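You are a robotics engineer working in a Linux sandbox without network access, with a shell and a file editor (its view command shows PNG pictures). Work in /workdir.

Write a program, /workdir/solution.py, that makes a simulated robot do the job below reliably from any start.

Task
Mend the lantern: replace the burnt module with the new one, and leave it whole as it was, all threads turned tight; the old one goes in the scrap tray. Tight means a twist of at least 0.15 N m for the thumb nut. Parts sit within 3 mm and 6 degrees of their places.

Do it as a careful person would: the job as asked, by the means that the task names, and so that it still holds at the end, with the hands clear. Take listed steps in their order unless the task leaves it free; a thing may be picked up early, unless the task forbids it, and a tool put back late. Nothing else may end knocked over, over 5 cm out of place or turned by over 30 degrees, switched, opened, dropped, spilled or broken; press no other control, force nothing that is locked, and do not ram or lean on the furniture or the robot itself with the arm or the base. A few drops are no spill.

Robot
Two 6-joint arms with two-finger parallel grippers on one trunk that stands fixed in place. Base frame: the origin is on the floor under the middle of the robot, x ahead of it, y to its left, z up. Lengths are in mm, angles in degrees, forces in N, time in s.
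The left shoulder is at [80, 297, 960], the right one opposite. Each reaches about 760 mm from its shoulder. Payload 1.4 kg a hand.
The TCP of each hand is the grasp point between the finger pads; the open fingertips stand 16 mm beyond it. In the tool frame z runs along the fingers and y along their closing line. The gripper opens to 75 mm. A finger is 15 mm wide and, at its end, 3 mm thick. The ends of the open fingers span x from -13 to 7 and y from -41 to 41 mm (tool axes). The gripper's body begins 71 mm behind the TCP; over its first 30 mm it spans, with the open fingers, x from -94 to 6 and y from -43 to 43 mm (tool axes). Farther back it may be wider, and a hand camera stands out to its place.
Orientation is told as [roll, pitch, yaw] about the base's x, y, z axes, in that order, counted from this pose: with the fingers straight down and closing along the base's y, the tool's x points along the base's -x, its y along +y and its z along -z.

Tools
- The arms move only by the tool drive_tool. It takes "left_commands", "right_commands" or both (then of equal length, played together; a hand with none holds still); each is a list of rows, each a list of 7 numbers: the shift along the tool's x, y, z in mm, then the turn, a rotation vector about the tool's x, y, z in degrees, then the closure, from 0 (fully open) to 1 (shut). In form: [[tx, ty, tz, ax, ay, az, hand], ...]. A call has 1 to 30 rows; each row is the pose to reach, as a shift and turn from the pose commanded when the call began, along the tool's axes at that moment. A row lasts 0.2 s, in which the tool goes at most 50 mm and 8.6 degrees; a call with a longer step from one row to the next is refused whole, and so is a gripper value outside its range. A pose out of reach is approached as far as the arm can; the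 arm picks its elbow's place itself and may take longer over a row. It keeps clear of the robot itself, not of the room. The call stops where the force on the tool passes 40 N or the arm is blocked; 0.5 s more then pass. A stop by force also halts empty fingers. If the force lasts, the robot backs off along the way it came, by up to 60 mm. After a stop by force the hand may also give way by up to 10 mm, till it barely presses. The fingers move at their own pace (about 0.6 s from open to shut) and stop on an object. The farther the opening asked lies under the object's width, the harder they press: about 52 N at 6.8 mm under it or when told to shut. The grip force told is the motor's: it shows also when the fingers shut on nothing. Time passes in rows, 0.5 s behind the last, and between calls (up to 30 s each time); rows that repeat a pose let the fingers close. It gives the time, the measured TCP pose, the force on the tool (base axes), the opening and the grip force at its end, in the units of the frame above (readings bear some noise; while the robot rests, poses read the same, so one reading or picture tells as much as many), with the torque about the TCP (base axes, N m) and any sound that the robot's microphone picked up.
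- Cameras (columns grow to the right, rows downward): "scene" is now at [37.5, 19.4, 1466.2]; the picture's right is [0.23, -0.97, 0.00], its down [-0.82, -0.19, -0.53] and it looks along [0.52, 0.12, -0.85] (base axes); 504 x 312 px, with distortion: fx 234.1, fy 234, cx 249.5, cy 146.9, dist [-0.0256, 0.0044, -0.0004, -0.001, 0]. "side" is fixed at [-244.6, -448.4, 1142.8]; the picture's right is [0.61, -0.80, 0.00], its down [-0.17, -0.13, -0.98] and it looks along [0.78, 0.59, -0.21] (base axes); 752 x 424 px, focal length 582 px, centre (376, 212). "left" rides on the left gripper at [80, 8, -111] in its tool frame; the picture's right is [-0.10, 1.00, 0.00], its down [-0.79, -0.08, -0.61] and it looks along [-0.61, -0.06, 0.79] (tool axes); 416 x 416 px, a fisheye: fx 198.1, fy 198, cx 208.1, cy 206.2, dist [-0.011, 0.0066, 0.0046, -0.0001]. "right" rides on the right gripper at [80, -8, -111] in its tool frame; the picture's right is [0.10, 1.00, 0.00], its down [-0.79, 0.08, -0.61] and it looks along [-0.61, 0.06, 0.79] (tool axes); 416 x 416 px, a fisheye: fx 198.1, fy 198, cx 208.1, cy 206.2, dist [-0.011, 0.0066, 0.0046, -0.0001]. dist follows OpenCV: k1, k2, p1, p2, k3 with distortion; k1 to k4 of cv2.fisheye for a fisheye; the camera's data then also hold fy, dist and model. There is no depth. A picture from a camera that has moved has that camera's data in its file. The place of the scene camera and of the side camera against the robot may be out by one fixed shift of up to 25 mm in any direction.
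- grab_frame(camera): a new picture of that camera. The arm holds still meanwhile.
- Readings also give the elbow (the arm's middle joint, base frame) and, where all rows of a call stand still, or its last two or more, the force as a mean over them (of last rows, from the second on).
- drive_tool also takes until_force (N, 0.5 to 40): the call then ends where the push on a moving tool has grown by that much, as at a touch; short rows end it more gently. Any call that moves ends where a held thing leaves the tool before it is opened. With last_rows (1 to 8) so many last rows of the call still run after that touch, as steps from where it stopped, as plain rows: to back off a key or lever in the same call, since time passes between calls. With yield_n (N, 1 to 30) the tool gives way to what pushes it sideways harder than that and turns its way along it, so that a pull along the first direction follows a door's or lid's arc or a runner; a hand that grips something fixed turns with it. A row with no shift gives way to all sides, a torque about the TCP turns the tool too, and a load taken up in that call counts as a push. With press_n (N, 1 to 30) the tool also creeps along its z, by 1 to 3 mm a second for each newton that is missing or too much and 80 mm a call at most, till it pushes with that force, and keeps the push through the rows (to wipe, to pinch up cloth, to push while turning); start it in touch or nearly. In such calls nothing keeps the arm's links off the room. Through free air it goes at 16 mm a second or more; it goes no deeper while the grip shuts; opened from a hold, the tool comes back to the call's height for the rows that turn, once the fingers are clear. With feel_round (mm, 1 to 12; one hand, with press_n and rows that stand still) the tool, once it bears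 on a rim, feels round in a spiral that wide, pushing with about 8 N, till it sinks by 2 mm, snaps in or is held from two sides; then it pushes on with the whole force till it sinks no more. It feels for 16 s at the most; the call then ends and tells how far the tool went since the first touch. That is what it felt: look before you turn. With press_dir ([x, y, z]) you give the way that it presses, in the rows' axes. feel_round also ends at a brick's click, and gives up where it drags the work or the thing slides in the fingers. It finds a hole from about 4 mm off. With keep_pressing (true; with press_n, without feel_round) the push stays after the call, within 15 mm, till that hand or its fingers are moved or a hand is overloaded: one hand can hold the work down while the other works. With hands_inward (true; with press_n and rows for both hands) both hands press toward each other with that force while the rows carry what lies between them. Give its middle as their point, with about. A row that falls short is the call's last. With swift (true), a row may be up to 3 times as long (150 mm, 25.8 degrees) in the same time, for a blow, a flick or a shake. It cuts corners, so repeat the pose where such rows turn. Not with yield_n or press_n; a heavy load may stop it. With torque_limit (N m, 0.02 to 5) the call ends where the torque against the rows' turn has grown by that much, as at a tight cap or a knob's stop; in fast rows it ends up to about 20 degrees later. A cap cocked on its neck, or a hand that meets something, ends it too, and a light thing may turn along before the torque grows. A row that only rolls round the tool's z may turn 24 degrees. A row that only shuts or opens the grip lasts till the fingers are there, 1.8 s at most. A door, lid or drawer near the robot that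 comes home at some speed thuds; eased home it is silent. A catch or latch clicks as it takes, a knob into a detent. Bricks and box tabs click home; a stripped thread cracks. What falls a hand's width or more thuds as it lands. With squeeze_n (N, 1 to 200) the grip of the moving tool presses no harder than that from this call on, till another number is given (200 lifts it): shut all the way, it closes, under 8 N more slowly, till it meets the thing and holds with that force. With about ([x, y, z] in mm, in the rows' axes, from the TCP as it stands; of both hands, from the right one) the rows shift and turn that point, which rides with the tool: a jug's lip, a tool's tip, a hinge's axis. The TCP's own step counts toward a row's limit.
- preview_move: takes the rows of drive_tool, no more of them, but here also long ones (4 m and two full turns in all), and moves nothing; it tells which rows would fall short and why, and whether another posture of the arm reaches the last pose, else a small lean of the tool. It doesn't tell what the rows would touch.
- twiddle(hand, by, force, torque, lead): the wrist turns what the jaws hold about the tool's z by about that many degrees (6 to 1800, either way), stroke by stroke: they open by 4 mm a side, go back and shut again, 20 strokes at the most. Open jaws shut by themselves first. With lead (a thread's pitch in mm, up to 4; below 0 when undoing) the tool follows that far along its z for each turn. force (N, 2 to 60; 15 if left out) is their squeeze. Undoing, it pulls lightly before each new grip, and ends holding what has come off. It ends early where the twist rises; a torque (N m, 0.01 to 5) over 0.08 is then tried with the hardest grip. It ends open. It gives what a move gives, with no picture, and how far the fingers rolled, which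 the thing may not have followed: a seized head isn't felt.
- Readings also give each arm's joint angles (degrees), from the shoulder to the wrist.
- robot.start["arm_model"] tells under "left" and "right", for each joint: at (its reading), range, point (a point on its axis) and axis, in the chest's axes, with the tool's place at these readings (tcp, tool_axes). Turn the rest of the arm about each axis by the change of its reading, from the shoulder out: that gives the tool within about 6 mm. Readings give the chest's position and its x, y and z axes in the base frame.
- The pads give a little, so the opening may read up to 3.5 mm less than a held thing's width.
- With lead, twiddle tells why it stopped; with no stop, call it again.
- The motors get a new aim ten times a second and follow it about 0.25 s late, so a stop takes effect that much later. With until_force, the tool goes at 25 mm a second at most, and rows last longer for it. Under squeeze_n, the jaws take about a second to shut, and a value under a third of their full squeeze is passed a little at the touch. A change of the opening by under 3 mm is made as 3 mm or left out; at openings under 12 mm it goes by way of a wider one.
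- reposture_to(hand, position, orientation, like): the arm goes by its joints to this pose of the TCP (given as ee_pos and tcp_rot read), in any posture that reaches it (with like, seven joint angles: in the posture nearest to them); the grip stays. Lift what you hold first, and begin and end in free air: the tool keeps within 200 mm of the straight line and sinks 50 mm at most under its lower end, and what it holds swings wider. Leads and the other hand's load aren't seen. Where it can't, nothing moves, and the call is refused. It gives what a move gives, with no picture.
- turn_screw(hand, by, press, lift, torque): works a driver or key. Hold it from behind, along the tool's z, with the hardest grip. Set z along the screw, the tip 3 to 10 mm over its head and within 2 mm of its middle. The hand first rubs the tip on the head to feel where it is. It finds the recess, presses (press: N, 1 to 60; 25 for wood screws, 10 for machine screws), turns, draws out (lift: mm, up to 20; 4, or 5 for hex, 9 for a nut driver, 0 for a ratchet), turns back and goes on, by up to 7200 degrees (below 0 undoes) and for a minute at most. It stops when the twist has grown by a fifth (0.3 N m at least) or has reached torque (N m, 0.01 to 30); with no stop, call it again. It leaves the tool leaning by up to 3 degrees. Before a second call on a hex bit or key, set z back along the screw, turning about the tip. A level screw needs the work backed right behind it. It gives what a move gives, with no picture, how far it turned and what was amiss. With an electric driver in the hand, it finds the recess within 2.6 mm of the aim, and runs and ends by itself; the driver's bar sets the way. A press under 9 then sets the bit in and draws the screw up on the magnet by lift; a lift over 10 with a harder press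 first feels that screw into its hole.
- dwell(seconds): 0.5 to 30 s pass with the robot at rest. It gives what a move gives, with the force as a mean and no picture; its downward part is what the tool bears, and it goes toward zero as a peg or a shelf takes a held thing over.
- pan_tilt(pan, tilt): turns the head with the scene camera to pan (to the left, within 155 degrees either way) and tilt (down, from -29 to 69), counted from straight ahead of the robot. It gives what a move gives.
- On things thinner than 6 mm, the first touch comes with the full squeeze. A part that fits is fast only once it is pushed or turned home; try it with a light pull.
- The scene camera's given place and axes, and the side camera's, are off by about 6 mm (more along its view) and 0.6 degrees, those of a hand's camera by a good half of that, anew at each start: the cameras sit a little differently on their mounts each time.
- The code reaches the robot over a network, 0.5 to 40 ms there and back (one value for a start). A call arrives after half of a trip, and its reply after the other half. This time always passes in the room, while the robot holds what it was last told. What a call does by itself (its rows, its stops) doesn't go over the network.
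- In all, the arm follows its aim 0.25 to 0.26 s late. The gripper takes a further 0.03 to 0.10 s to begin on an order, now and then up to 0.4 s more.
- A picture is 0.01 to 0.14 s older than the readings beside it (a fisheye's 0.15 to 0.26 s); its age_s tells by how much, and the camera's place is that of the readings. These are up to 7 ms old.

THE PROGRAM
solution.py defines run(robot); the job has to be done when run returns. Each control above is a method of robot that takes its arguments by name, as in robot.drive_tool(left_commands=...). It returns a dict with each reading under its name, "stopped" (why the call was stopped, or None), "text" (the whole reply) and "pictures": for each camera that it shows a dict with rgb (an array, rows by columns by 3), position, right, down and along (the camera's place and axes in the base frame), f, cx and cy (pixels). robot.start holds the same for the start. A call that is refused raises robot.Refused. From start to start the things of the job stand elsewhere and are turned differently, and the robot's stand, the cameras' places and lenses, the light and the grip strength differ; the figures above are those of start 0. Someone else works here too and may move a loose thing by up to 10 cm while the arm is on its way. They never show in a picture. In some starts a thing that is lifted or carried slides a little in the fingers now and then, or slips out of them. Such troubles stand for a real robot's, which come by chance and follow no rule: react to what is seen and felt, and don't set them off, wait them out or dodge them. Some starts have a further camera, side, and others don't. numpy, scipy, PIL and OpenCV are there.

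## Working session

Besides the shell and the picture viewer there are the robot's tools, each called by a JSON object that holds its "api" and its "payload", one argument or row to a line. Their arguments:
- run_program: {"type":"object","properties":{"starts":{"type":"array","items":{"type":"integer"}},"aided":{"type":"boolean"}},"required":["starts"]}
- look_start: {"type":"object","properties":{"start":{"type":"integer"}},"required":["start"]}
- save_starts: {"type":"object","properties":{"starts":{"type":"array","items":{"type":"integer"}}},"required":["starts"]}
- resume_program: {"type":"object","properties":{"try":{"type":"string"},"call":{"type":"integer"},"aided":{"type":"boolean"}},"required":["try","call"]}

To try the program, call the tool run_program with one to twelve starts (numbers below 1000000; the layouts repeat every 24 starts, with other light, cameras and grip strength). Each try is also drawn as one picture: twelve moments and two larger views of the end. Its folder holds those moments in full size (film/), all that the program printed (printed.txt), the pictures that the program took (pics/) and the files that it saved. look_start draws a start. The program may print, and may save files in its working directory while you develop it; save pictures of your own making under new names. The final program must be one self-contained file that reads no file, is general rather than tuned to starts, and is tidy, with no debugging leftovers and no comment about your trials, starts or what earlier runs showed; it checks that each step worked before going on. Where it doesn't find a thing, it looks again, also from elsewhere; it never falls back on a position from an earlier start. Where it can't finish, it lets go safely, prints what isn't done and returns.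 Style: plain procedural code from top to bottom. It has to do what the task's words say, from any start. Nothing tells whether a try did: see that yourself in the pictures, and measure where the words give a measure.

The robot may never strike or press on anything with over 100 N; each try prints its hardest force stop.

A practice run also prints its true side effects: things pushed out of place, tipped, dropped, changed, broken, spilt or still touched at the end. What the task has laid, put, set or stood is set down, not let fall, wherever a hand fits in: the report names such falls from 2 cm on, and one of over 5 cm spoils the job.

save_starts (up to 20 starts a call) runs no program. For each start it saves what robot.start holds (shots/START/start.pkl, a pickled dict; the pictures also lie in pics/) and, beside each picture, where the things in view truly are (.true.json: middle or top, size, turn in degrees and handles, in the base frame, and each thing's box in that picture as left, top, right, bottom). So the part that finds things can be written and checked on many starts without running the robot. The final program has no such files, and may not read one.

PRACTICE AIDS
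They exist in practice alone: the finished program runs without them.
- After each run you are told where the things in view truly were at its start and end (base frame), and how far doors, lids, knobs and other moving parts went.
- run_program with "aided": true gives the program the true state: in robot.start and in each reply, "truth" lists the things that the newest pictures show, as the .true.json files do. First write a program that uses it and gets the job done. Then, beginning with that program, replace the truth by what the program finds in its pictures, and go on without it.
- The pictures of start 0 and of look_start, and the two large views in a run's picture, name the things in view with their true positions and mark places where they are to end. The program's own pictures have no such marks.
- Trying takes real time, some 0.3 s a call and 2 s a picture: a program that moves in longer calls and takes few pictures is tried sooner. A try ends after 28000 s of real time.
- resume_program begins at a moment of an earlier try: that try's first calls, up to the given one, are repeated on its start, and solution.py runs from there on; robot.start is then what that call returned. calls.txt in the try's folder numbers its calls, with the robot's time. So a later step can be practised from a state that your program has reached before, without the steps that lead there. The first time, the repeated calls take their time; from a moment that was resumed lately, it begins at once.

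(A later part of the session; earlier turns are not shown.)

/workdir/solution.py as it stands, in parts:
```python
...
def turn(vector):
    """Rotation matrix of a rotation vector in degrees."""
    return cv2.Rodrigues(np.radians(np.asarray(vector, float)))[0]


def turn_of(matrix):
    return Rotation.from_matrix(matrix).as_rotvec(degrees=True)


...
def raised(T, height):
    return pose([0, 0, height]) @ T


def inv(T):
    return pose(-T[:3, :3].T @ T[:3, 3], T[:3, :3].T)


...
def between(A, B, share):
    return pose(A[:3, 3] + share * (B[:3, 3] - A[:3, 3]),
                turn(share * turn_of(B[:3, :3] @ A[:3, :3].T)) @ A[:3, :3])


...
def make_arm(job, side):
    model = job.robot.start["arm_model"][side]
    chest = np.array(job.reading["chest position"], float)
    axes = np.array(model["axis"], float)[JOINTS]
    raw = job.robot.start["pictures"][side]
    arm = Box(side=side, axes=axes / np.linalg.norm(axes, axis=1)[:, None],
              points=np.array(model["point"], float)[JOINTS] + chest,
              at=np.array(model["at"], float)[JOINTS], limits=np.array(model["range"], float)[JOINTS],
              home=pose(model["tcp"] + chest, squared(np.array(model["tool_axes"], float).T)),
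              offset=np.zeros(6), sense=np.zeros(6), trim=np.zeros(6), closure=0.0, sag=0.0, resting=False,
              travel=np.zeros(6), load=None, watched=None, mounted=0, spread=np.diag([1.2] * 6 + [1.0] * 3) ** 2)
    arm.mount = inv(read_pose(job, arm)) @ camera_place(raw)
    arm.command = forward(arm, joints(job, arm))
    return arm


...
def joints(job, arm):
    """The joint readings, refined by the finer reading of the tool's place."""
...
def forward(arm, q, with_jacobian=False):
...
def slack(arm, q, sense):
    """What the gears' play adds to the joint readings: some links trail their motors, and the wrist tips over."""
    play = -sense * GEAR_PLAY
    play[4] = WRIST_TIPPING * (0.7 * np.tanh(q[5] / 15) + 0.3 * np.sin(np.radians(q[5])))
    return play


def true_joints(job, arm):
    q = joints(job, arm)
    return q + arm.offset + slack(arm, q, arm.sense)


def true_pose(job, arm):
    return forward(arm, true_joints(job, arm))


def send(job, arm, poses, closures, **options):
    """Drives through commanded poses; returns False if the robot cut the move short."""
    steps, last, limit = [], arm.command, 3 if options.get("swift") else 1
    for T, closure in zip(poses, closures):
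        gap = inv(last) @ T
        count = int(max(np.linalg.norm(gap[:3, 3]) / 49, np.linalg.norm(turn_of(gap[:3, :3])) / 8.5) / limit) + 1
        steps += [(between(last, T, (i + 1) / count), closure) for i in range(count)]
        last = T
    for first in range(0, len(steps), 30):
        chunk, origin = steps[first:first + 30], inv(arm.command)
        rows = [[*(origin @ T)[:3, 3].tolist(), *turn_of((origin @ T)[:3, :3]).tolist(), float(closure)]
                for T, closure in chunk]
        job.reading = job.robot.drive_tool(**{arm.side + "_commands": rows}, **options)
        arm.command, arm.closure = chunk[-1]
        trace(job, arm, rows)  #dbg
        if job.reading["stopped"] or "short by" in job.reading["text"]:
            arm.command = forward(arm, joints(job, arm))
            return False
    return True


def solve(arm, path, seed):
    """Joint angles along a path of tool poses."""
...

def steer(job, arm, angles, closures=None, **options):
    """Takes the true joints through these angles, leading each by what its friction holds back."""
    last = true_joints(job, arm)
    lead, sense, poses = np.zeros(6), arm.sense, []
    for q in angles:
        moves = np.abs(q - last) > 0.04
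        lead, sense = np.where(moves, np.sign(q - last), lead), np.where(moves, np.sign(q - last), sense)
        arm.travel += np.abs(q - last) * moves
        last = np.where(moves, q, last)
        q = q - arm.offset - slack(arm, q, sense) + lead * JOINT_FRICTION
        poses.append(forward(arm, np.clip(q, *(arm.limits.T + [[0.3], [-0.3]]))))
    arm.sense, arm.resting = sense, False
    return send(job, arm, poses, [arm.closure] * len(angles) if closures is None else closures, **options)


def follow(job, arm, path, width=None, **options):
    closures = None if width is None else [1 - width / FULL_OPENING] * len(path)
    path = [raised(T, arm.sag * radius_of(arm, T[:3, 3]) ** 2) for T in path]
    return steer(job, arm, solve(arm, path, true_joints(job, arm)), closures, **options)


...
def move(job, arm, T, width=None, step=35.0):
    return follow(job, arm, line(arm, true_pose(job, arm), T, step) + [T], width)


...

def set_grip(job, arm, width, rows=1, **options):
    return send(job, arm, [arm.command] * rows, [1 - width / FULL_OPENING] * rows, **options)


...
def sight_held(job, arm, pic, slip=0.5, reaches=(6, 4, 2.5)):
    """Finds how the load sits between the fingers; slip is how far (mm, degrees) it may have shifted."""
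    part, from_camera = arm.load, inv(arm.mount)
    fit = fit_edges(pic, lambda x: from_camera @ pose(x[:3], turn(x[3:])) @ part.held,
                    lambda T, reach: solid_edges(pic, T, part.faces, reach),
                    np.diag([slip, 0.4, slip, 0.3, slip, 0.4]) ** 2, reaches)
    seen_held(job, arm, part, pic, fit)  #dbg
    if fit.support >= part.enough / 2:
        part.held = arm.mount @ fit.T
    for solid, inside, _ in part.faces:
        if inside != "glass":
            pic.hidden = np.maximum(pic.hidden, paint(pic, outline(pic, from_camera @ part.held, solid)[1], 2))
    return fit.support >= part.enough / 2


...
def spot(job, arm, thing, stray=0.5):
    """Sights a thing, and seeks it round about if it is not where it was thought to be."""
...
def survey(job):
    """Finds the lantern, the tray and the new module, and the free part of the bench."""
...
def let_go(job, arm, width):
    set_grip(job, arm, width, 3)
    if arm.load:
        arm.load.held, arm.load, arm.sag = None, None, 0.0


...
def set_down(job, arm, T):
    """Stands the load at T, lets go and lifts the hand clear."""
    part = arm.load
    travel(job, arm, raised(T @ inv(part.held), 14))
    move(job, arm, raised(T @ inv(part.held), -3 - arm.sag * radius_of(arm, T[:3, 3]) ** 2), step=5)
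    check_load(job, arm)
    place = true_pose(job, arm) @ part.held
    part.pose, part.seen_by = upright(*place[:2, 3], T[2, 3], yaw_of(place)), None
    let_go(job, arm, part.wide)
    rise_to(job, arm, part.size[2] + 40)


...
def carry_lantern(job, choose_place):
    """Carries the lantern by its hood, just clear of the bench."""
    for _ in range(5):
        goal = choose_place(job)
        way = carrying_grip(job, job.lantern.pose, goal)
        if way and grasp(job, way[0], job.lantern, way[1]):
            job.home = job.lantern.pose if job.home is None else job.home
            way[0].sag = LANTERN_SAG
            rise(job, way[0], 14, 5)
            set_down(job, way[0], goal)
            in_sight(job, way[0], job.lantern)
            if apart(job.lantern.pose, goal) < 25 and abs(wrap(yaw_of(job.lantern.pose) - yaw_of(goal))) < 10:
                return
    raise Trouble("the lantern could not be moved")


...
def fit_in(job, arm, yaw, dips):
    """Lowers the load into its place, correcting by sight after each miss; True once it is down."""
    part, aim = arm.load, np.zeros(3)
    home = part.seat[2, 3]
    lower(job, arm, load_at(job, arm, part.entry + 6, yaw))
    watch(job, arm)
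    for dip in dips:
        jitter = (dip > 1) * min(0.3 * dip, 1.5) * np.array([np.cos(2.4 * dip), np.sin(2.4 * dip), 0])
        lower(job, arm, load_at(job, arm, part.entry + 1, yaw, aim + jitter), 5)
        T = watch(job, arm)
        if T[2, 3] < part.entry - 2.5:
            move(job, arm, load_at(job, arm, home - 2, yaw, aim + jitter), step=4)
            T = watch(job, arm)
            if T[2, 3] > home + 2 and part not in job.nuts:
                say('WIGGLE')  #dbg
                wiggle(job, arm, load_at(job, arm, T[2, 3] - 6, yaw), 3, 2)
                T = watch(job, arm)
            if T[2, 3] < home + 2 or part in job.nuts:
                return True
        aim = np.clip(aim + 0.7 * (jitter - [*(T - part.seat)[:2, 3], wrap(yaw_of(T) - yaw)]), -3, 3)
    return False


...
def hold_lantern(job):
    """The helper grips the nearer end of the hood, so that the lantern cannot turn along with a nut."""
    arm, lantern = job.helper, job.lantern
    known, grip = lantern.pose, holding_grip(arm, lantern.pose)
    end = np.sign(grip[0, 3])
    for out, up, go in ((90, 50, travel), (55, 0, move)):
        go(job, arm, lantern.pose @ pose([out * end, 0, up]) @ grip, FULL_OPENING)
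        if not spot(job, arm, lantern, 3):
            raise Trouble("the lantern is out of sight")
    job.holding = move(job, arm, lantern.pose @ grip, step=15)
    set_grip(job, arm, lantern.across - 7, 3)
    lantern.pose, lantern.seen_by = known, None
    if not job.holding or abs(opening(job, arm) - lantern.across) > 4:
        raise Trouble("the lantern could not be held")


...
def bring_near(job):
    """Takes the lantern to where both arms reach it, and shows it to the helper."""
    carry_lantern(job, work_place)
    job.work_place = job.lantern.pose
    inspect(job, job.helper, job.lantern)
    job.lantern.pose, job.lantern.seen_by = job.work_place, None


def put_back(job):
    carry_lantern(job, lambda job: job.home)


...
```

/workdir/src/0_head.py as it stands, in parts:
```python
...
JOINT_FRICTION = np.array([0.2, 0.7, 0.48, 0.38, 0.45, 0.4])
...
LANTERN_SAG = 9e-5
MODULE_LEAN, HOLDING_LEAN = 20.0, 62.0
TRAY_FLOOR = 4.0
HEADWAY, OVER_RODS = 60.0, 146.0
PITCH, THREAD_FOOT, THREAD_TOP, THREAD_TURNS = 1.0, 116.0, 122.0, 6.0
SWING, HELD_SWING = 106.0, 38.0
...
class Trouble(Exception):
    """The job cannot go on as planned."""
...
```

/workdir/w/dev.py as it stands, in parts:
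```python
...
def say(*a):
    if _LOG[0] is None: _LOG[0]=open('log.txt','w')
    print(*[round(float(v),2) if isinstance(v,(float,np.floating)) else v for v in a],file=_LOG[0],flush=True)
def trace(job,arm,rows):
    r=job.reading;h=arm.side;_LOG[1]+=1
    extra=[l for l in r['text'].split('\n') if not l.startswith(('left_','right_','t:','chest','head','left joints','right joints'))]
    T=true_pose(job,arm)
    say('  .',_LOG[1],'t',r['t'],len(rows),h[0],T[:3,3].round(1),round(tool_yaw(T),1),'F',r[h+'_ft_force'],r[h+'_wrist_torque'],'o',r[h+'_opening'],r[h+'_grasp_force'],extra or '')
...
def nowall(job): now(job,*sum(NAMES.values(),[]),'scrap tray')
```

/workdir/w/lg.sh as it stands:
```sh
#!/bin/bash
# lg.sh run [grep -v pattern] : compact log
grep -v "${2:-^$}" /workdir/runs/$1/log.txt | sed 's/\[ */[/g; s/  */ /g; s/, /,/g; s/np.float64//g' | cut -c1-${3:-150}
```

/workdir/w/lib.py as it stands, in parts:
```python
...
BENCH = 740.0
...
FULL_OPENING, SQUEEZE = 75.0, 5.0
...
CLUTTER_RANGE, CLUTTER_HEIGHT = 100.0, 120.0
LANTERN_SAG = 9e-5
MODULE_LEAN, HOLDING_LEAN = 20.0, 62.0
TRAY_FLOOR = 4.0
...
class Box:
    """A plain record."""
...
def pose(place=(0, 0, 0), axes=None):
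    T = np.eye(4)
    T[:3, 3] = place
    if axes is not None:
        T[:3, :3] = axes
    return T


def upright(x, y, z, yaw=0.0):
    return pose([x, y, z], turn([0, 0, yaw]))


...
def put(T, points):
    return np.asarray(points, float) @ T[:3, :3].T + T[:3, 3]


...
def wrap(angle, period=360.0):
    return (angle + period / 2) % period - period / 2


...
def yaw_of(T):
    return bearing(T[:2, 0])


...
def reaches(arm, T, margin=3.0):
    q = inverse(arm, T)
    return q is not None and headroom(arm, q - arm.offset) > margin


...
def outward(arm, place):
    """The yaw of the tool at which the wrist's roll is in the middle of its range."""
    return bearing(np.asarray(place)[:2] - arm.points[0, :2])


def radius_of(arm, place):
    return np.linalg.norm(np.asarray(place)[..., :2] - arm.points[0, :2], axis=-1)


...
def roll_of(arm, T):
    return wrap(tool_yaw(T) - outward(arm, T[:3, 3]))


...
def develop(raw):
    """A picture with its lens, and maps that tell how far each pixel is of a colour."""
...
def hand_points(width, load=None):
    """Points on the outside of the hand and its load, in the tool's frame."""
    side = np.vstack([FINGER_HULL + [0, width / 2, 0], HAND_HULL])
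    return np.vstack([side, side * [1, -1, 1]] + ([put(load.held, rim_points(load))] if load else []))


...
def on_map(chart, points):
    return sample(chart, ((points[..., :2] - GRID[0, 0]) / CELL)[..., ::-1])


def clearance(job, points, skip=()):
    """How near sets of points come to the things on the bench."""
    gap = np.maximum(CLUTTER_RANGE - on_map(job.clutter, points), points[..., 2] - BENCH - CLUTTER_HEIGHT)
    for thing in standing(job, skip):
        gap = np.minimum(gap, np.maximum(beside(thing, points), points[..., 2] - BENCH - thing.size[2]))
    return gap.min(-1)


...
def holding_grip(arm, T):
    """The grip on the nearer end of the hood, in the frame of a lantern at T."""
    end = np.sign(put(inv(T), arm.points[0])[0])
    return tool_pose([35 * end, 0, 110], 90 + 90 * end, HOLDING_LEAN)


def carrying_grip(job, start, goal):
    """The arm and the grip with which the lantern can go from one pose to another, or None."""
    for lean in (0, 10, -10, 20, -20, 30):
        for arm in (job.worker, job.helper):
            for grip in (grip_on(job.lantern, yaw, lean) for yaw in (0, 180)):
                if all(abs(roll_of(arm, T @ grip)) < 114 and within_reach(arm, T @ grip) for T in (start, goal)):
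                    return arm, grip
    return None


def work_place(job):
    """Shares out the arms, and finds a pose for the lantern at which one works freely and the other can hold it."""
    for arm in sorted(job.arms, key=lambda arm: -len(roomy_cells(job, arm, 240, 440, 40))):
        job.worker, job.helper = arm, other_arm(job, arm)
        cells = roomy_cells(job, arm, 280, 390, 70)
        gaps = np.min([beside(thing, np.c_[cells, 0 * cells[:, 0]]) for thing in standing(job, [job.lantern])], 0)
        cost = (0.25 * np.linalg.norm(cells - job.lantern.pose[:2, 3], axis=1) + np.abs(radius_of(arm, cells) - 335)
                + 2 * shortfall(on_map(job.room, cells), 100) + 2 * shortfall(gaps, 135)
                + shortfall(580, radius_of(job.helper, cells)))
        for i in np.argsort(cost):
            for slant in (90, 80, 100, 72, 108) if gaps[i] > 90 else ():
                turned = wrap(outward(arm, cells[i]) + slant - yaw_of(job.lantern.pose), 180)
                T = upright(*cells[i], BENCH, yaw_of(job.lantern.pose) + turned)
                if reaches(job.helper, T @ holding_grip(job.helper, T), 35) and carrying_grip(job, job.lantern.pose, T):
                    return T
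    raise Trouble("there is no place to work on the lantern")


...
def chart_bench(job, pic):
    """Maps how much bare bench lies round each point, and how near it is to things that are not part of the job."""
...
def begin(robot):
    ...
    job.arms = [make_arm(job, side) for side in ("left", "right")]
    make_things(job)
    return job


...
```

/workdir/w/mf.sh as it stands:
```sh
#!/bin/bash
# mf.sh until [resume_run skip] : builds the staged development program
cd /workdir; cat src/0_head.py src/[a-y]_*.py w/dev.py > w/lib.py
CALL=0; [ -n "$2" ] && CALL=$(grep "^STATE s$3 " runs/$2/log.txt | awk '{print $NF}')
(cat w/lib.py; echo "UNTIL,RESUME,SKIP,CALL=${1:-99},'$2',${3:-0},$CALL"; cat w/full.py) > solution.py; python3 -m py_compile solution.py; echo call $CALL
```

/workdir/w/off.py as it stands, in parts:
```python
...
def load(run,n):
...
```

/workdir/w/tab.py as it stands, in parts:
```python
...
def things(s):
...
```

View /workdir/runs/039_start5/film.png

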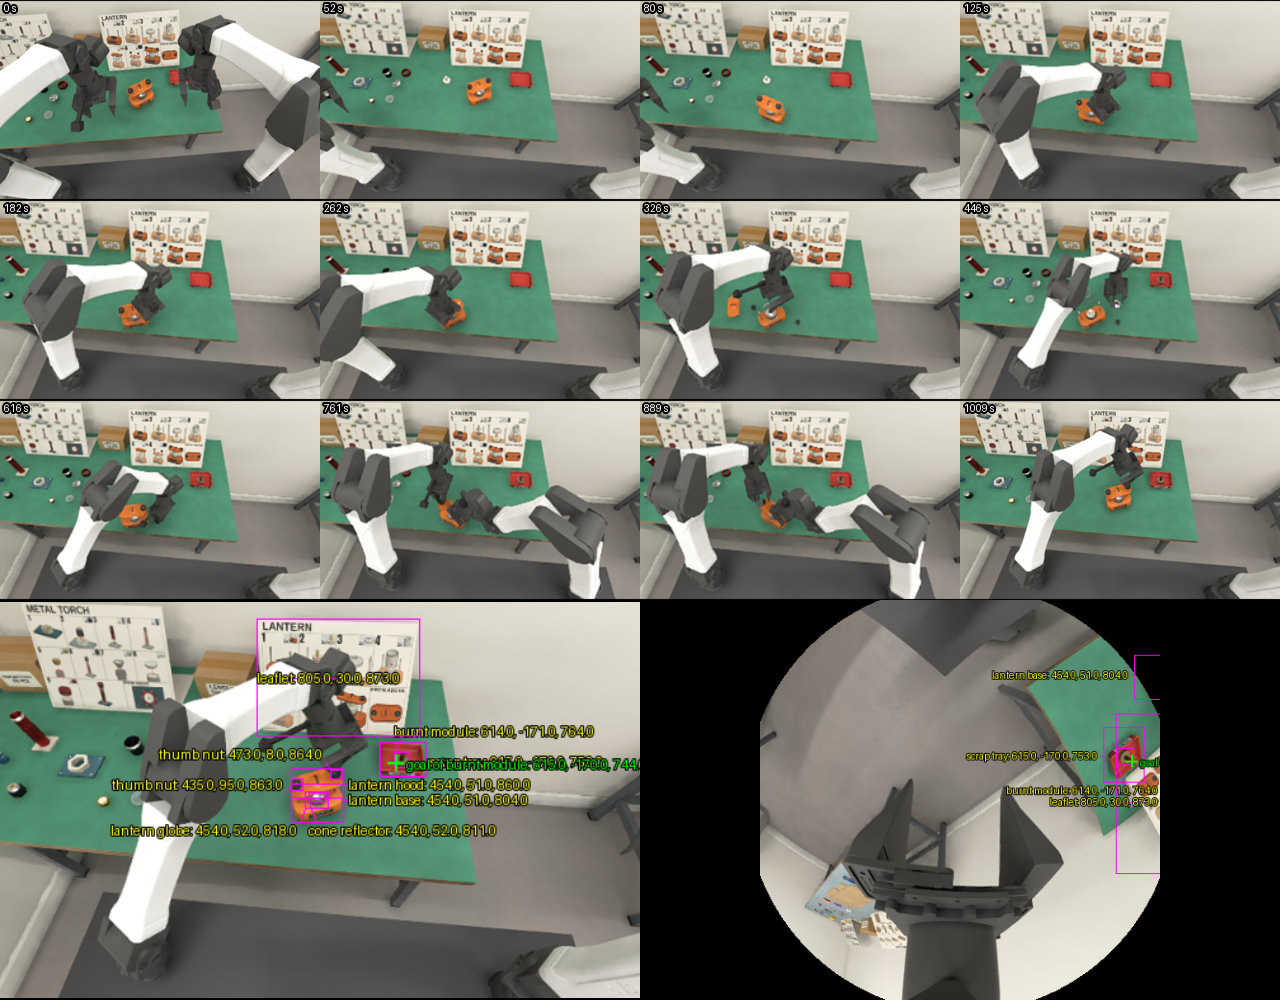

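```bash
cd /workdir; grep -h "short by\|stopped\|Stopped" runs/03[0-9]*/log.txt | sed 's/.*\(\["\|\['"'"'\)/[/' | cut -c1-330 | sort | uniq -c | sort -rn | head -20; sed -n '598,606p' runs/039_start5/calls.txt | cut -c1-300; grep -l reposture w/*.py
```

```text
      2 [stopped in row 7 (left hand): the torque grew by the amount asked; the commanded pose is now the measured one']
      1 [stopped in row 5 (left hand): the torque grew by the amount asked; the commanded pose is now the measured one']
      1 [stopped in row 5 (left hand): the held thing left the tool; the commanded pose is now the measured one']
      1 [stopped in row 26 (left hand): the torque grew by the amount asked; the commanded pose is now the measured one']
      1 [stopped in row 25 (left hand): the held thing left the tool; the commanded pose is now the measured one']
      1 [left hand out of reach, approached as far as the arm can: row 1 (row 1: the arm can't take that pose from this posture; short by 0.0 mm and 5.0 degrees)"]
      1     stopped = not turn_nut(job, nut, high, low, 12, 3.5, torque_limit=0.3)
598 948.1 s grab_frame
599 949.5 s drive_tool
600 950.8 s drive_tool
601 955.4 s drive_tool
602 957.7 s drive_tool
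603 959.5 s drive_tool
604 960.8 s drive_tool
605 960.8 s grab_frame
606 961.8 s drive_tool
```

```bash
cd /workdir; for s in 1 3 5 8 16 23; do echo == $s; w/lg.sh 039_start$s '^$' 170 | awk '/STEP 2 |STEP 17/{p=1} /STEP 3 /{p=0} p' | grep " o 5[67]\.\|NOW" | cut -c1-140; done
```

```text
== 1
 . 23 t 53.1 3 l [460.1 109.8 865.5] -48.6 F [0.2,-0.3,3.1] [0.03,-0.1,0.02] o 57.0 49.7 
 . 24 t 54.5 4 l [454.8 112.7 883.6] -48.5 F [-3.2,1.1,-7.6] [0.04,0.02,-0.02] o 57.0 49.8 
 . 25 t 57.2 11 l [353.8 145.1 872.4] -118.3 F [2.7,-1.6,-8.6] [0.06,-0.04,0.03] o 57.0 50.1 
 . 26 t 59.0 6 l [353. 144.8 865.8] -118.5 F [0.6,1.1,7.0] [-0.32,-0.01,-0.09] o 57.0 49.6 
 NOW n base 336,148,804 -116 t0 f740; module 409,-118,760 -117 t0 f740; lector 336,148,811 -115 t0 f803; globe 336,148,818 -116 t0 f786; n h
 . 661 t 1023.5 3 l [327.2 140.1 865.9] 61.7 F [0.2,-1.2,1.3] [0.29,0.1,0.01] o 57.0 50.8 
 . 662 t 1024.9 4 l [318.2 145.9 874.4] 61.8 F [-1.0,0.1,-10.0] [-0.03,0.01,0.02] o 57.0 49.9 
 . 663 t 1028.6 16 l [454.7 113. 874.7] -48.6 F [-4.2,2.7,-8.2] [0.01,-0.06,0.04] o 57.0 50.0 
 . 664 t 1030.8 8 l [450.5 115.2 872.2] -48.0 F [4.1,-1.5,4.7] [-0.16,-0.25,-0.07] o 57.0 50.8 
 NOW n base 430,95,804 -51 t0 f740; module 430,95,812 -51 t0 f792; lector 430,95,811 -47 t0 f803; globe 430,95,818 -50 t0 f786; n hood 429,9
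== 3
 . 22 t 47.3 3 l [524.8 235.6 866.6] -74.1 F [-0.2,-1.2,2.8] [0.12,0.28,0.02] o 57.0 59.8 
 . 23 t 48.6 4 l [516.6 235.8 877.7] -74.3 F [-4.7,0.6,-7.6] [0.01,-0.02,0.01] o 57.0 60.2 
 . 24 t 50.4 6 l [392.7 320. 874.4] -86.9 F [6.9,0.3,-8.0] [0.1,0.03,0.05] o 57.0 60.0 
 . 25 t 52.1 6 l [391.2 318.7 866.3] -87.0 F [0.5,-2.2,7.0] [0.12,-0.16,-0.06] o 57.0 60.1 
 NOW n base 387,313,804 -86 t0 f740; module 490,413,760 74 t0 f740; lector 387,314,811 -86 t0 f803; globe 387,313,818 -86 t0 f786; n hood 38
 . 597 t 945.5 3 l [376.8 300.9 865.5] 91.9 F [1.4,-0.2,1.5] [0.27,0.29,0.02] o 57.0 59.6 
 . 598 t 946.8 4 l [368.7 301. 875. ] 91.9 F [-0.3,-0.5,-9.4] [-0.05,-0.03,-0.02] o 57.0 60.4 
 . 599 t 952.6 26 l [521.1 235.4 876.5] -73.9 F [-0.2,0.2,-8.2] [0.0,-0.02,0.06] o 57.0 59.5 
 . 600 t 954.7 8 l [518.4 236.3 868.5] -73.8 F [3.6,-0.6,3.6] [-0.02,-0.06,-0.04] o 57.0 59.8 
 NOW n base 512,224,804 -75 t0 f740; module 512,224,812 105 t0 f792; lector 512,224,811 -77 t0 f803; globe 511,223,818 -72 t0 f786; n hood 5
== 5
 . 26 t 65.5 3 l [498.2 49.3 865.7] -64.4 F [-0.1,-1.3,1.0] [0.14,0.07,0.03] o 56.8 56.3 
 . 27 t 66.9 4 l [486.5 55.5 874.8] -64.4 F [-0.8,0.8,-8.3] [0.0,0.04,-0.01] o 56.8 56.5 
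 . 28 t 69.5 10 l [393.3 168. 873.9] -112.6 F [-0.3,-1.0,-8.5] [0.13,-0.03,0.03] o 56.8 56.0 
 . 29 t 71.4 7 l [391.9 167.7 865.5] -112.4 F [2.2,0.4,6.0] [0.07,-0.22,-0.1] o 56.8 56.0 
 NOW n base 374,172,804 -110 t0 f740; module 582,242,760 156 t0 f740; lector 373,172,811 -110 t0 f803; globe 374,172,818 -110 t0 f786; n hoo
 . 599 t 949.5 3 l [370.3 158.9 865.6] 68.1 F [0.1,-1.4,2.3] [0.35,0.1,0.04] o 57.0 53.2 
 . 600 t 950.8 4 l [362.4 161.6 875. ] 68.2 F [1.1,-1.0,-9.7] [0.0,0.0,-0.03] o 57.0 53.2 
 . 601 t 955.4 20 l [487.1 57.2 876.9] -64.0 F [-5.9,4.6,-9.0] [0.0,0.0,0.04] o 57.0 53.4 
 . 602 t 957.7 9 l [481.6 60.4 872. ] -64.0 F [1.3,0.2,5.4] [-0.12,-0.13,0.02] o 57.0 53.7 
== 8
 . 24 t 57.8 3 l [312.2 -103. 865.6] -116.0 F [-1.3,0.8,1.2] [0.22,0.09,0.01] o 57.0 60.4 
 . 25 t 59.1 4 l [308.9 -98.3 875.5] -115.9 F [-6.4,8.5,-8.9] [-0.04,-0.07,-0.02] o 57.0 59.0 
 . 26 t 61.0 7 l [314.8 86.7 873.1] -147.9 F [3.2,-1.8,-8.0] [0.04,0.02,0.05] o 57.0 60.1 
 . 27 t 62.8 6 l [313.3 86.2 865.5] -147.9 F [-0.8,-1.2,7.2] [-0.01,-0.31,-0.02] o 57.0 59.5 
 NOW n base 309,87,804 -145 t0 f740; module 526,229,760 111 t0 f740; lector 309,87,811 -145 t0 f803; globe 309,87,818 -145 t0 f786; n hood 3
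== 16
 . 26 t 67.6 3 l [500.5 158.5 864.6] -62.8 F [0.3,-1.5,2.8] [0.09,0.11,0.04] o 57.1 57.9 
 . 27 t 69.0 4 l [494.1 159.7 883.8] -62.9 F [-5.6,2.3,-8.3] [0.02,-0.09,0.0] o 57.1 58.1 
 . 28 t 71.1 8 l [415.2 163.7 870.2] -111.0 F [5.0,-1.6,-7.6] [0.04,-0.08,0.05] o 57.1 58.0 
 . 29 t 72.8 6 l [413.2 163.7 864.6] -111.4 F [1.6,-1.3,7.4] [-0.16,-0.06,-0.02] o 57.1 57.8 
 NOW n base 422,159,804 -112 t0 f740; module 697,150,760 -98 t0 f740; lector 421,160,811 -112 t0 f803; globe 422,159,818 -112 t0 f786; n hoo
== 23
 . 23 t 47.9 3 r [364.5 -33.4 864. ] 94.6 F [-0.7,0.0,1.2] [-0.16,0.14,-0.1] o 57.2 51.9 
 . 24 t 49.2 4 r [361.5 -33.7 878.7] 94.6 F [-2.4,-2.3,-8.3] [-0.04,-0.08,0.01] o 57.2 52.0 
 . 25 t 51.5 9 r [314.4 -83.4 871.4] 148.1 F [3.0,2.8,-8.8] [-0.01,-0.06,-0.03] o 57.2 52.7 
 . 26 t 53.2 6 r [310.8 -82.8 866.2] 148.3 F [-2.5,1.5,7.8] [0.0,-0.14,0.07] o 57.2 52.5 
 NOW n base 301,-87,804 -31 t0 f740; module 298,-318,760 -138 t0 f740; lector 300,-88,811 -26 t0 f803; globe 301,-87,818 -31 t0 f786; n hood
```

```bash
cd /workdir; cat w/tab.py; echo -----; cat w/t4.py; ls shots | tr '\n' ' '; ls w | tr '\n' ' '
```

```text
import json,numpy as np,glob,pickle
def things(s):
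    D={}
    for f in glob.glob(f'shots/{s}/pics/000_*.true.json'):
        for t in json.load(open(f))['things']:
            if 'centre' in t: D.setdefault(t['name'],[]);  D[t['name']]+=[t] if all(u['centre']!=t['centre'] for u in D[t['name']]) else []
    return D
if __name__=='__main__':
  for s in range(24):
    D=things(s);o=f'{s:2d} '
    for n in('lantern base','new module','scrap tray','leaflet'):
        for t in D.get(n,[])[:1]:
            c=np.array(t['centre'][:2]);o+=f"| {n[-6:]} {c[0]:4.0f},{c[1]:4.0f} y{t['yaw']:4.0f} "
            if n!='leaflet': o+=f"L{np.hypot(*(c-[60,300])):4.0f} R{np.hypot(*(c-[60,-300])):4.0f} "
    print(o,[int(t['yaw']) for t in D.get('thumb nut',[])])
-----
import sys;sys.path.insert(0,'w')
from off import *
import lib,tab,time
lib.say=lambda *a:None
for s in range(24):
    st=pickle.load(open(f'shots/{s}/start.pkl','rb'));pic=develop(st['pictures']['scene']);job=Box();make_things(job);D=tab.things(s);o='%2d'%s
    t0=time.time()
    for th,n in ((job.lantern,'lantern base'),(job.tray,'scrap tray'),(job.module,'new module')):
        c=np.array(D[n][0]['centre'][:2]);f=search(pic,th,np.array([500,50]),400,3 if th is job.module else 2)
        o+=' | '+' '.join('%s%.2f'%('*' if np.linalg.norm(T[:2,3]-c)<50 else '',sc)+('/%.2f'%yellowness(pic,T) if th is job.module else '')+('(%d,%d,%d)'%(*(T[:2,3]-c),wrap(yaw_of(T)-D[n][0]['yaw'],180)) if np.linalg.norm(T[:2,3]-c)<50 else '') for sc,T in f)
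    print(o,'%.1f'%(time.time()-t0))
0 1 10 11 12 13 14 15 16 17 18 19 2 20 21 22 23 3 4 5 6 7 8 9 __pycache__ a.png an14.py b.png c.png cal1.pkl cal1.py cal2.py cal3.py cal4.py cal5.py cal6.py cal7.py chk.py d.png dev.py dump.py e.png e1.py e10.py e11.py e12.py e13.py e14.py e15.py e16.py e17.py e18.py e19.py e2.py e20.py e21.py e22.py e23.py e24.py e25.py e3.py e4.py e5.py e6.py e7.py e8.py e9.py ehead.py ex.py f.png full.py kin0.py km.py lg.sh lib.py mf.sh mk.sh mont.py off.py p48.png p56.png p58.png p60.png p65.png p75.png src_old summ.py t1.py t2.py t3.py t4.py t5.py t6.py tab.py tq.sh tw.sh v.py vis0.py 
```

```bash
cd /workdir; cp -r src w/src_039; python3 - <<'E'
import re
def sub(f,a,b,n=1):
    s=open(f).read(); assert s.count(a)>=1,(f,a); s=s.replace(a,b) if n==0 else s.replace(a,b,n); open(f,'w').write(s)
sub('src/0_head.py','LANTERN_SAG = 9e-5\n','PLATE_FRONT, PLATE_TOP = 160.0, 865.0\nLANTERN_WEIGHT = 8.3\nCOMPLIANCE = np.array([0.7, 0.7, 0.7, 5.0, 5.0, 5.0])\n')
sub('src/e_plan.py','''    """How near sets of points come to the things on the bench."""
    gap = np.maximum(CLUTTER_RANGE - on_map(job.clutter, points), points[..., 2] - BENCH - CLUTTER_HEIGHT)
''','''    """How near sets of points come to the things on the bench and to the plate that bears the arms."""
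    gap = np.maximum(CLUTTER_RANGE - on_map(job.clutter, points), points[..., 2] - BENCH - CLUTTER_HEIGHT)
    gap = np.minimum(gap, np.maximum(points[..., 0] - PLATE_FRONT, points[..., 2] - PLATE_TOP))
''')
sub('src/e_plan.py','''def carrying_grip(job''','''def holding_path(arm, T):
    """The tool's poses on its way to hold a lantern at T."""
    grip = holding_grip(arm, T)
    return [T @ pose([out * np.sign(grip[0, 3]), 0, up]) @ grip for out, up in ((55, 75), (50, 8), (0, 0))]


def can_hold(job, T):
    path = holding_path(job.helper, T)
    hands = np.array([put(step, hand_points(FULL_OPENING)) for step in path])
    return clearance(job, hands, [job.lantern]).min() > 20 and reaches(job.helper, path[-1], 35)


def carrying_grip(job''')
sub('src/e_plan.py','if reaches(job.helper, T @ holding_grip(job.helper, T), 35) and carrying_grip','if can_hold(job, T) and carrying_grip')
E
cat > w/t7.py <<'E'
import sys;sys.path.insert(0,'w')
from off import *
import lib,tab,time
lib.say=lambda *a:None
def mkjob(s):
    st=pickle.load(open(f'shots/{s}/start.pkl','rb'));job=begin(Box(start=st));D=tab.things(s)
    for th,n in ((job.lantern,'lantern base'),(job.tray,'scrap tray'),(job.module,'new module')):
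        th.pose=upright(*D[n][0]['centre'][:2],BENCH,D[n][0]['yaw'])
    return job,st
if __name__=='__main__':
  for s in range(24):
    job,st=mkjob(s);pic=develop(st['pictures']['scene'])
    # arms hide part of the bench at the start: count white/dark arm pixels as unknown -> use convex hull of green
    g=(pic.green>.5).astype(np.uint8);n,lab,stt,_=cv2.connectedComponentsWithStats(g);big=np.isin(lab,[i for i in range(1,n) if stt[i,4]>150])
    hull=cv2.convexHull(np.argwhere(big)[:,::-1].astype(np.int32));m=np.zeros_like(g);cv2.fillConvexPoly(m,hull,1)
    ng=((m>0)&(g==0)).astype(np.uint8);n,lab,stt,_=cv2.connectedComponentsWithStats(ng);pic.green=np.maximum(pic.green,np.isin(lab,[i for i in range(1,n) if stt[i,4]>1200]).astype(np.float32))
    chart_bench(job,pic);t0=time.time()
    try:
        T=work_place(job);path=holding_path(job.helper,T);hands=np.array([put(p,hand_points(75)) for p in path])
        print(s,job.worker.side,'from',job.lantern.pose[:2,3].round(),round(yaw_of(job.lantern.pose)),'to',T[:2,3].round(),round(yaw_of(T)),'r',round(radius_of(job.worker,T[:3,3])),round(radius_of(job.helper,T[:3,3])),'slant',round(wrap(yaw_of(T)-outward(job.worker,T[:3,3])-90,180)),'clear',clearance(job,hands,[job.lantern]).round(),'hroll',round(roll_of(job.helper,path[-1])),'%.1f'%(time.time()-t0))
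    except Trouble as e: print(s,e)
E
w/mf.sh 99; python3 w/t7.py
```

```text
call 0
0 left from [429. 232.] -31 to [380. 180.] -111 r 342 577 slant 0 clear [100.  92.  97.] hroll 14 0.0
1 left from [451. 111.] -46 to [360. 140.] -118 r 340 533 slant 0 clear [62. 64. 67.] hroll 7 0.0
2 left from [503. 239.] -75 to [380. 180.] -111 r 342 577 slant 0 clear [92. 52. 36.] hroll 14 0.0
3 left from [524. 231.] -73 to [400. 320.] -87 r 340 707 slant 0 clear [100.  61.  31.] hroll 34 0.0
4 left from [391. 114.] -54 to [360. 140.] -118 r 340 532 slant 0 clear [62. 39. 31.] hroll 7 0.0
5 left from [487.  50.] -62 to [400. 160.] -112 r 368 572 slant 0 clear [100. 100. 100.] hroll 15 0.0
6 left from [503.  55.] -160 to [340. 120.] -123 r 333 505 slant 0 clear [33. 28. 55.] hroll 1 0.0
7 left from [395. 180.] -110 to [380. 180.] -111 r 342 577 slant 0 clear [100.  92. 100.] hroll 14 0.0
8 left from [ 316. -106.] -114 to [340. 140.] -120 r 322 522 slant 0 clear [36. 26. 28.] hroll 3 0.0
9 left from [432. 107.] -61 to [360. 140.] -118 r 340 533 slant 0 clear [62. 64. 67.] hroll 7 0.0
10 left from [456. -72.] -85 to [380. 180.] -111 r 342 577 slant 0 clear [100.  92. 100.] hroll 14 0.0
11 left from [496. 205.] -41 to [380. 180.] -111 r 342 577 slant 0 clear [92. 64. 65.] hroll 14 0.0
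12 left from [442. -66.] -80 to [380. 180.] -111 r 342 577 slant 0 clear [100.  92. 100.] hroll 14 0.0
13 right from [497.  82.] -121 to [ 300. -120.] -71 r 300 484 slant -18 clear [38. 39. 52.] hroll -12 3.5
14 left from [453.  45.] -110 to [380. 180.] -111 r 342 577 slant 0 clear [100.  92. 100.] hroll 14 0.0
15 left from [406.  71.] -99 to [340. 120.] -123 r 333 505 slant 0 clear [33. 28. 55.] hroll 1 0.0
16 left from [515. 156.] -64 to [420. 160.] -111 r 386 584 slant 0 clear [100. 100. 100.] hroll 18 0.0
17 left from [449.  -9.] -95 to [380. 260.] -107 r 322 645 slant -10 clear [92. 59. 37.] hroll 13 0.0
18 left from [391. 258.] -58 to [380. 220.] -114 r 330 611 slant -10 clear [92. 52. 29.] hroll 8 0.0
19 left from [480. 272.] -98 to [380. 240.] -101 r 326 628 slant 0 clear [100.  84.  68.] hroll 21 0.0
20 left from [528. 209.] -138 to [360. 160.] -115 r 331 549 slant 0 clear [74. 60. 58.] hroll 9 0.0
21 left from [483. -52.] -25 to [400. 240.] -82 r 345 638 slant 18 clear [92. 53. 36.] hroll 42 0.0
22 left from [386. 221.] -123 to [380. 240.] -101 r 326 628 slant 0 clear [100.  39.  31.] hroll 21 0.0
23 right from [363. -35.] -84 to [360. -60.] -69 r 384 469 slant -18 clear [91. 73. 89.] hroll -21 0.0
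```

```bash
cd /workdir; for s in 1 3 5 8 16 23; do echo == $s; w/lg.sh 039_start$s '^$' 170 | grep "HELD.*globe" | head -9 | cut -d' ' -f3,5- ; done
```

```text
== 1
160 rms 0.42 sup 42 / 162 dx [-0.4 0.32 0.9 0.2 -1.38 -0. ] at [-2.9 0.1 55.2] tilt 1.3
304 rms 0.18 sup 54 / 164 dx [0.03 -0.06 -0.21 -0.06 -0.49 -0. ] at [-0.2 -0. 54.2] tilt 0.6
306 rms 0.3 sup 46 / 164 dx [0.9 0.08 -0.53 0.12 1.73 -0. ] at [2.3 -0.1 53.7] tilt 1.2
308 rms 0.22 sup 38 / 164 dx [-0.05 0.13 -0.07 -0.09 -0.34 0. ] at [2. 0.2 53.6] tilt 0.8
310 rms 0.31 sup 28 / 164 dx [-0.03 0.04 -0.02 -0.13 -0.05 0. ] at [1.9 0.3 53.6] tilt 0.8
312 rms 0.32 sup 25 / 164 dx [-0. 0.02 -0.01 -0.04 -0.01 0. ] at [1.9 0.4 53.6] tilt 0.8
314 rms 0.46 sup 22 / 164 dx [-0. 0.09 -0.01 -0.03 -0.02 0. ] at [1.9 0.5 53.6] tilt 0.8
== 3
161 rms 0.29 sup 53 / 167 dx [1.05 0.24 -0.27 -0.03 -0.6 -0. ] at [-0.3 0.3 52.3] tilt 0.6
271 rms 0.34 sup 80 / 164 dx [0.01 -0. 0.12 0.04 -0.19 0. ] at [-2. -0. 55.3] tilt 0.7
273 rms 0.25 sup 51 / 164 dx [0.24 -0.04 -0.36 0.07 0.24 -0. ] at [-1.6 -0.1 55. ] tilt 0.5
275 rms 0.24 sup 49 / 164 dx [0.63 0.07 -0.63 -0.11 0.89 -0. ] at [-0.1 0. 54.3] tilt 0.6
277 rms 0.32 sup 47 / 164 dx [-0.05 0.07 -0. -0.17 -0.06 0. ] at [-0.2 0.3 54.3] tilt 0.5
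279 rms 0.28 sup 45 / 164 dx [-0.03 -0.01 0.02 -0.06 0. 0. ] at [-0.2 0.3 54.4] tilt 0.5
281 rms 0.38 sup 27 / 164 dx [0.08 0.05 0.05 -0.09 -0.02 -0. ] at [-0.2 0.4 54.4] tilt 0.5
== 5
165 rms 0.31 sup 53 / 164 dx [1.66 0.29 -0.76 -0.03 0.03 -0.01] at [0.3 0.3 51.9] tilt 0.2
279 rms 0.29 sup 63 / 161 dx [-0.33 -0.03 0.19 0.18 -0.68 0. ] at [-1.5 -0.2 55.3] tilt 0.8
281 rms 0.26 sup 46 / 161 dx [0.29 0.07 -0.21 0.09 0.59 -0. ] at [-0.6 -0.2 55.1] tilt 0.4
283 rms 0.32 sup 42 / 161 dx [-0.77 0. 0.74 -0.03 -1.52 -0. ] at [-2.9 -0.2 55.8] tilt 1.7
285 rms 0.31 sup 38 / 161 dx [0.01 -0.06 0.06 0. 0.06 -0. ] at [-2.8 -0.2 55.8] tilt 1.7
287 rms 0.36 sup 31 / 161 dx [0.05 0.05 0.04 -0.02 0.2 0. ] at [-2.5 -0.2 55.9] tilt 1.5
289 rms 0.45 sup 33 / 161 dx [0.09 0.1 0.02 -0.22 0.07 -0.01] at [-2.4 0.1 55.9] tilt 1.4
== 8
161 rms 0.26 sup 73 / 169 dx [1.13 0.2 -0.45 0.17 -0.47 0. ] at [0. 0. 54.] tilt 0.9
265 rms 0.27 sup 82 / 166 dx [-0.58 0.37 0.3 0.06 -0.57 -0.01] at [-2.4 0.3 54.4] tilt 0.9
267 rms 0.31 sup 70 / 166 dx [0.12 0.09 -0.08 0.07 0.15 -0. ] at [-2.2 0.3 54.3] tilt 0.8
269 rms 0.29 sup 74 / 166 dx [0.69 -0.02 -0.74 0.12 0.77 0. ] at [-0.7 0.2 53.6] tilt 0.1
271 rms 0.35 sup 62 / 167 dx [-0.09 0.05 -0.01 -0.03 -0.17 0. ] at [-1. 0.3 53.6] tilt 0.2
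273 rms 0.28 sup 63 / 167 dx [-0.06 -0.03 0.05 -0. -0.08 -0. ] at [-1.1 0.3 53.6] tilt 0.3
275 rms 0.18 sup 56 / 167 dx [0.05 0.02 0.03 0. -0.07 0. ] at [-1.1 0.3 53.7] tilt 0.3
== 16
163 rms 0.35 sup 38 / 169 dx [1.73 0.04 -2.4 0.04 -0.73 0. ] at [0.3 0. 50.8] tilt 0.7
305 rms 0.21 sup 71 / 164 dx [-0.94 0.22 0.17 0.1 -0.78 -0. ] at [-2.3 0.1 53.9] tilt 1.3
307 rms 0.37 sup 35 / 167 dx [1.03 0.05 -1.23 0.12 1.3 -0. ] at [-0.1 0.1 52.7] tilt 0.0
309 rms 0.32 sup 38 / 166 dx [0.42 0.08 -0.37 -0.03 0.54 -0. ] at [0.8 0.2 52.3] tilt 0.5
311 rms 0.39 sup 21 / 166 dx [0. 0.01 -0.02 0.01 -0.04 -0. ] at [0.8 0.2 52.3] tilt 0.5
313 rms 0.44 sup 18 / 166 dx [0.01 -0.01 -0.03 0.04 0.02 -0. ] at [0.8 0.1 52.2] tilt 0.5
315 rms 0.39 sup 18 / 166 dx [-0.02 -0.01 -0.02 0.03 -0.01 -0. ] at [0.8 0.1 52.2] tilt 0.5
317 rms 0.59 sup 14 / 166 dx [-0.03 0.06 -0.02 -0.11 -0.04 0. ] at [0.7 0.3 52.2] tilt 0.5
319 rms 0.59 sup 18 / 166 dx [-0.12 0.11 -0.1 -0.14 -0.1 0.01] at [0.6 0.3 52.1] tilt 0.4
== 23
160 rms 0.38 sup 74 / 177 dx [0.89 -0.05 -0.01 -0.04 -0.67 -0. ] at [0.1 -0. 52.9] tilt 1.0
253 rms 0.28 sup 80 / 173 dx [-0.17 -0.26 0.22 0.55 -0.56 0.02] at [-2.4 -0.8 54.3] tilt 1.2
255 rms 0.36 sup 74 / 172 dx [0.05 -0. 0.01 0.25 0.03 0.01] at [-2.3 -1. 54.3] tilt 1.4
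257 rms 0.3 sup 71 / 172 dx [0.28 -0.01 -0.26 0.15 0.25 0.01] at [-1.8 -1.2 54. ] tilt 1.5
259 rms 0.28 sup 63 / 173 dx [-0.05 -0. 0. 0.08 -0.1 -0. ] at [-2. -1.3 54. ] tilt 1.6
261 rms 0.32 sup 62 / 173 dx [-0.07 0.02 0.03 -0.03 -0.12 -0.01] at [-2.1 -1.2 54. ] tilt 1.6
263 rms 0.3 sup 65 / 174 dx [0.07 -0.05 -0. -0.01 -0.3 -0.02] at [-2.4 -1.3 54. ] tilt 1.7
```

```bash
cd /workdir; cat > w/sub.py <<'E'
def sub(f,a,b,n=1):
    f='/workdir/src/'+f+'.py';s=open(f).read(); assert s.count(a)>=1,(f,a); assert n==0 or s.count(a)==n,(f,a,s.count(a)); open(f,'w').write(s.replace(a,b))
E
python3 - <<'E'
import sys;sys.path.insert(0,'w')
from sub import sub
sub('b_arm','closure=0.0, sag=0.0, resting','closure=0.0, weight=0.0, resting')
sub('b_arm','''        if job.reading["stopped"] or "short by" in job.reading["text"]:
            arm.command = forward(arm, joints(job, arm))
            return False
    return True
''','''        if job.reading["stopped"]:
            arm.command = forward(arm, joints(job, arm))
            return False
        if "short by" in job.reading["text"]:
            command_anew(job, arm)
            return False
    return True


def command_anew(job, arm):
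    """Makes the pose at which the tool stands the commanded one, after the robot has fallen short of another."""
    arm.command = forward(arm, joints(job, arm))
    job.reading = job.robot.reposture_to(hand=arm.side, position=job.reading[arm.side + "_ee_pos"],
                                         orientation=job.reading[arm.side + "_tcp_rot"],
                                         like=job.reading[arm.side + "_joint angles"])
    trace(job, arm, [])  #dbg
''')
sub('b_arm','''def steer(job, arm, angles, closures=None, **options):
    """Takes the true joints through these angles, leading each by what its friction holds back."""
    last = true_joints(job, arm)
    lead, sense, poses = np.zeros(6), arm.sense, []
    for q in angles:
''','''def steer(job, arm, angles, width=None, weight=None, **options):
    """Takes the true joints through these angles, leading each by what friction and the load's weight hold it back.

    width is the fingers' opening; weight is what the hand is to bear at the end.
    """
    last = true_joints(job, arm)
    lead, sense, poses = np.zeros(6), arm.sense, []
    weights = np.linspace(arm.weight, arm.weight if weight is None else weight, len(angles) + 1)[1:]
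    for q, arm.weight in zip(angles, weights):
''')
sub('b_arm','''        q = q - arm.offset - slack(arm, q, sense) + lead * JOINT_FRICTION
''','''        droop = arm.weight * COMPLIANCE * forward(arm, q, True)[1][2] / 1000
        q = q - arm.offset - slack(arm, q, sense) + lead * JOINT_FRICTION + droop
''')
sub('b_arm','''    return send(job, arm, poses, [arm.closure] * len(angles) if closures is None else closures, **options)


def follow(job, arm, path, width=None, **options):
    closures = None if width is None else [1 - width / FULL_OPENING] * len(path)
    path = [raised(T, arm.sag * radius_of(arm, T[:3, 3]) ** 2) for T in path]
    return steer(job, arm, solve(arm, path, true_joints(job, arm)), closures, **options)
''','''    whole = send(job, arm, poses, width, **options)
    if arm.weight: say('   DROOP', arm.weight, angles[-1] - true_joints(job, arm), 'lev', forward(arm, angles[-1], True)[1][2].round(), 'miss', (true_pose(job, arm) - forward(arm, angles[-1]))[:3, 3])  #dbg
    return whole


def follow(job, arm, path, width=None, **options):
    return steer(job, arm, solve(arm, path, true_joints(job, arm)), width, **options)
''')
sub('b_arm','''def send(job, arm, poses, closures, **options):
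    """Drives through commanded poses; returns False if the robot cut the move short."""
    steps, last, limit = [], arm.command, 3 if options.get("swift") else 1
    for T, closure in zip(poses, closures):
''','''def send(job, arm, poses, width=None, **options):
    """Drives through commanded poses; returns False if the robot cut the move short."""
    steps, last, limit = [], arm.command, 3 if options.get("swift") else 1
    arm.closure = arm.closure if width is None else float(1 - width / FULL_OPENING)
    for T in poses:
''')
sub('b_arm','''        steps += [(between(last, T, (i + 1) / count), closure) for i in range(count)]''','''        steps += [between(last, T, (i + 1) / count) for i in range(count)]''')
sub('b_arm','''        rows = [[*(origin @ T)[:3, 3].tolist(), *turn_of((origin @ T)[:3, :3]).tolist(), float(closure)]
                for T, closure in chunk]
''','''        rows = [[*(origin @ T)[:3, 3].tolist(), *turn_of((origin @ T)[:3, :3]).tolist(), arm.closure] for T in chunk]
''')
sub('b_arm','arm.command, arm.closure = chunk[-1]','arm.command = chunk[-1]')
sub('b_arm','''def set_grip(job, arm, width, rows=1, **options):
    return send(job, arm, [arm.command] * rows, [1 - width / FULL_OPENING] * rows, **options)''','''def set_grip(job, arm, width):
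    return send(job, arm, [arm.command] * 3, width)''')
import re
for f in ('f_handle','g_nuts'):
    s=open(f'src/{f}.py').read(); s=re.sub(r'(set_grip\(.*), 3\)',r'\1)',s); open(f'src/{f}.py','w').write(s)
sub('f_handle','arm.load.held, arm.load, arm.sag = None, None, 0.0','arm.load.held, arm.load, arm.weight = None, None, 0.0')
sub('f_handle','''    move(job, arm, raised(T @ inv(part.held), -3 - arm.sag * radius_of(arm, T[:3, 3]) ** 2), step=5)
''','''    move(job, arm, raised(T @ inv(part.held), -3), step=5)
    if arm.weight:
        follow(job, arm, [raised(T @ inv(part.held), -3)] * 4, weight=0)
''')
sub('f_handle','''            way[0].sag = LANTERN_SAG
''','''            follow(job, way[0], [true_pose(job, way[0])] * 4, weight=LANTERN_WEIGHT)
''')
sub('d_see','''    if fit.support >= part.enough / 2:
        part.held = arm.mount @ fit.T''','''    if fit.support >= part.enough / 2 and (part is not job.globe or np.linalg.norm(fit.x[:3]) > GLASS_DOUBT):
        part.held = arm.mount @ fit.T''')
sub('0_head','TRAY_FLOOR = 4.0\n','TRAY_FLOOR = 4.0\nGLASS_DOUBT, SEATED = 3.2, 3.3\n')
sub('f_handle','T[2, 3] > home + 2 and','T[2, 3] > home + SEATED and')
sub('f_handle','T[2, 3] < home + 2 or','T[2, 3] < home + SEATED or')
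sub('g_nuts','''    known, grip = lantern.pose, holding_grip(arm, lantern.pose)
    end = np.sign(grip[0, 3])
    for out, up, go in ((90, 50, travel), (55, 0, move)):
        go(job, arm, lantern.pose @ pose([out * end, 0, up]) @ grip, FULL_OPENING)
        if not spot(job, arm, lantern, 3):
            raise Trouble("the lantern is out of sight")
    job.holding = move(job, arm, lantern.pose @ grip, step=15)
''','''    known = lantern.pose
    for stage, go in enumerate((travel, move)):
        go(job, arm, holding_path(arm, lantern.pose)[stage], FULL_OPENING)
        if not spot(job, arm, lantern, 3):
            raise Trouble("the lantern is out of sight")
    job.holding = move(job, arm, holding_path(arm, lantern.pose)[-1], step=15)
''')
E
cat > w/e26.py <<'E'
def run(robot):
    job=begin(robot);survey(job);bring_near(job);arm=job.worker
    say('TEST');T=true_pose(job,arm)
    move(job,arm,raised(T,30));say('miss',(true_pose(job,arm)-raised(T,30))[:3,3])
    say(job.reading['t'],job.reading[arm.side+'_ee_pos'],job.reading[arm.side+'_joint angles'])
    command_anew(job,arm);say(job.reading['text']);
    for d in (20,40,10):
        G=pose([d,-2*d,d])@T;move(job,arm,G);say('miss',(true_pose(job,arm)-G)[:3,3])
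    arm.command=pose([15,0,5],turn([0,1,0]))@arm.command
    G=raised(T,50);move(job,arm,G);say('wrong miss',(true_pose(job,arm)-G)[:3,3])
    command_anew(job,arm)
    for d in (20,40,10):
        G=pose([d,-2*d,d])@T;move(job,arm,G);say('miss',(true_pose(job,arm)-G)[:3,3])
    put_back(job);nowall(job)
E
cat src/0_head.py src/[a-y]_*.py w/dev.py w/e26.py > solution.py
```

```text
(no output)
```

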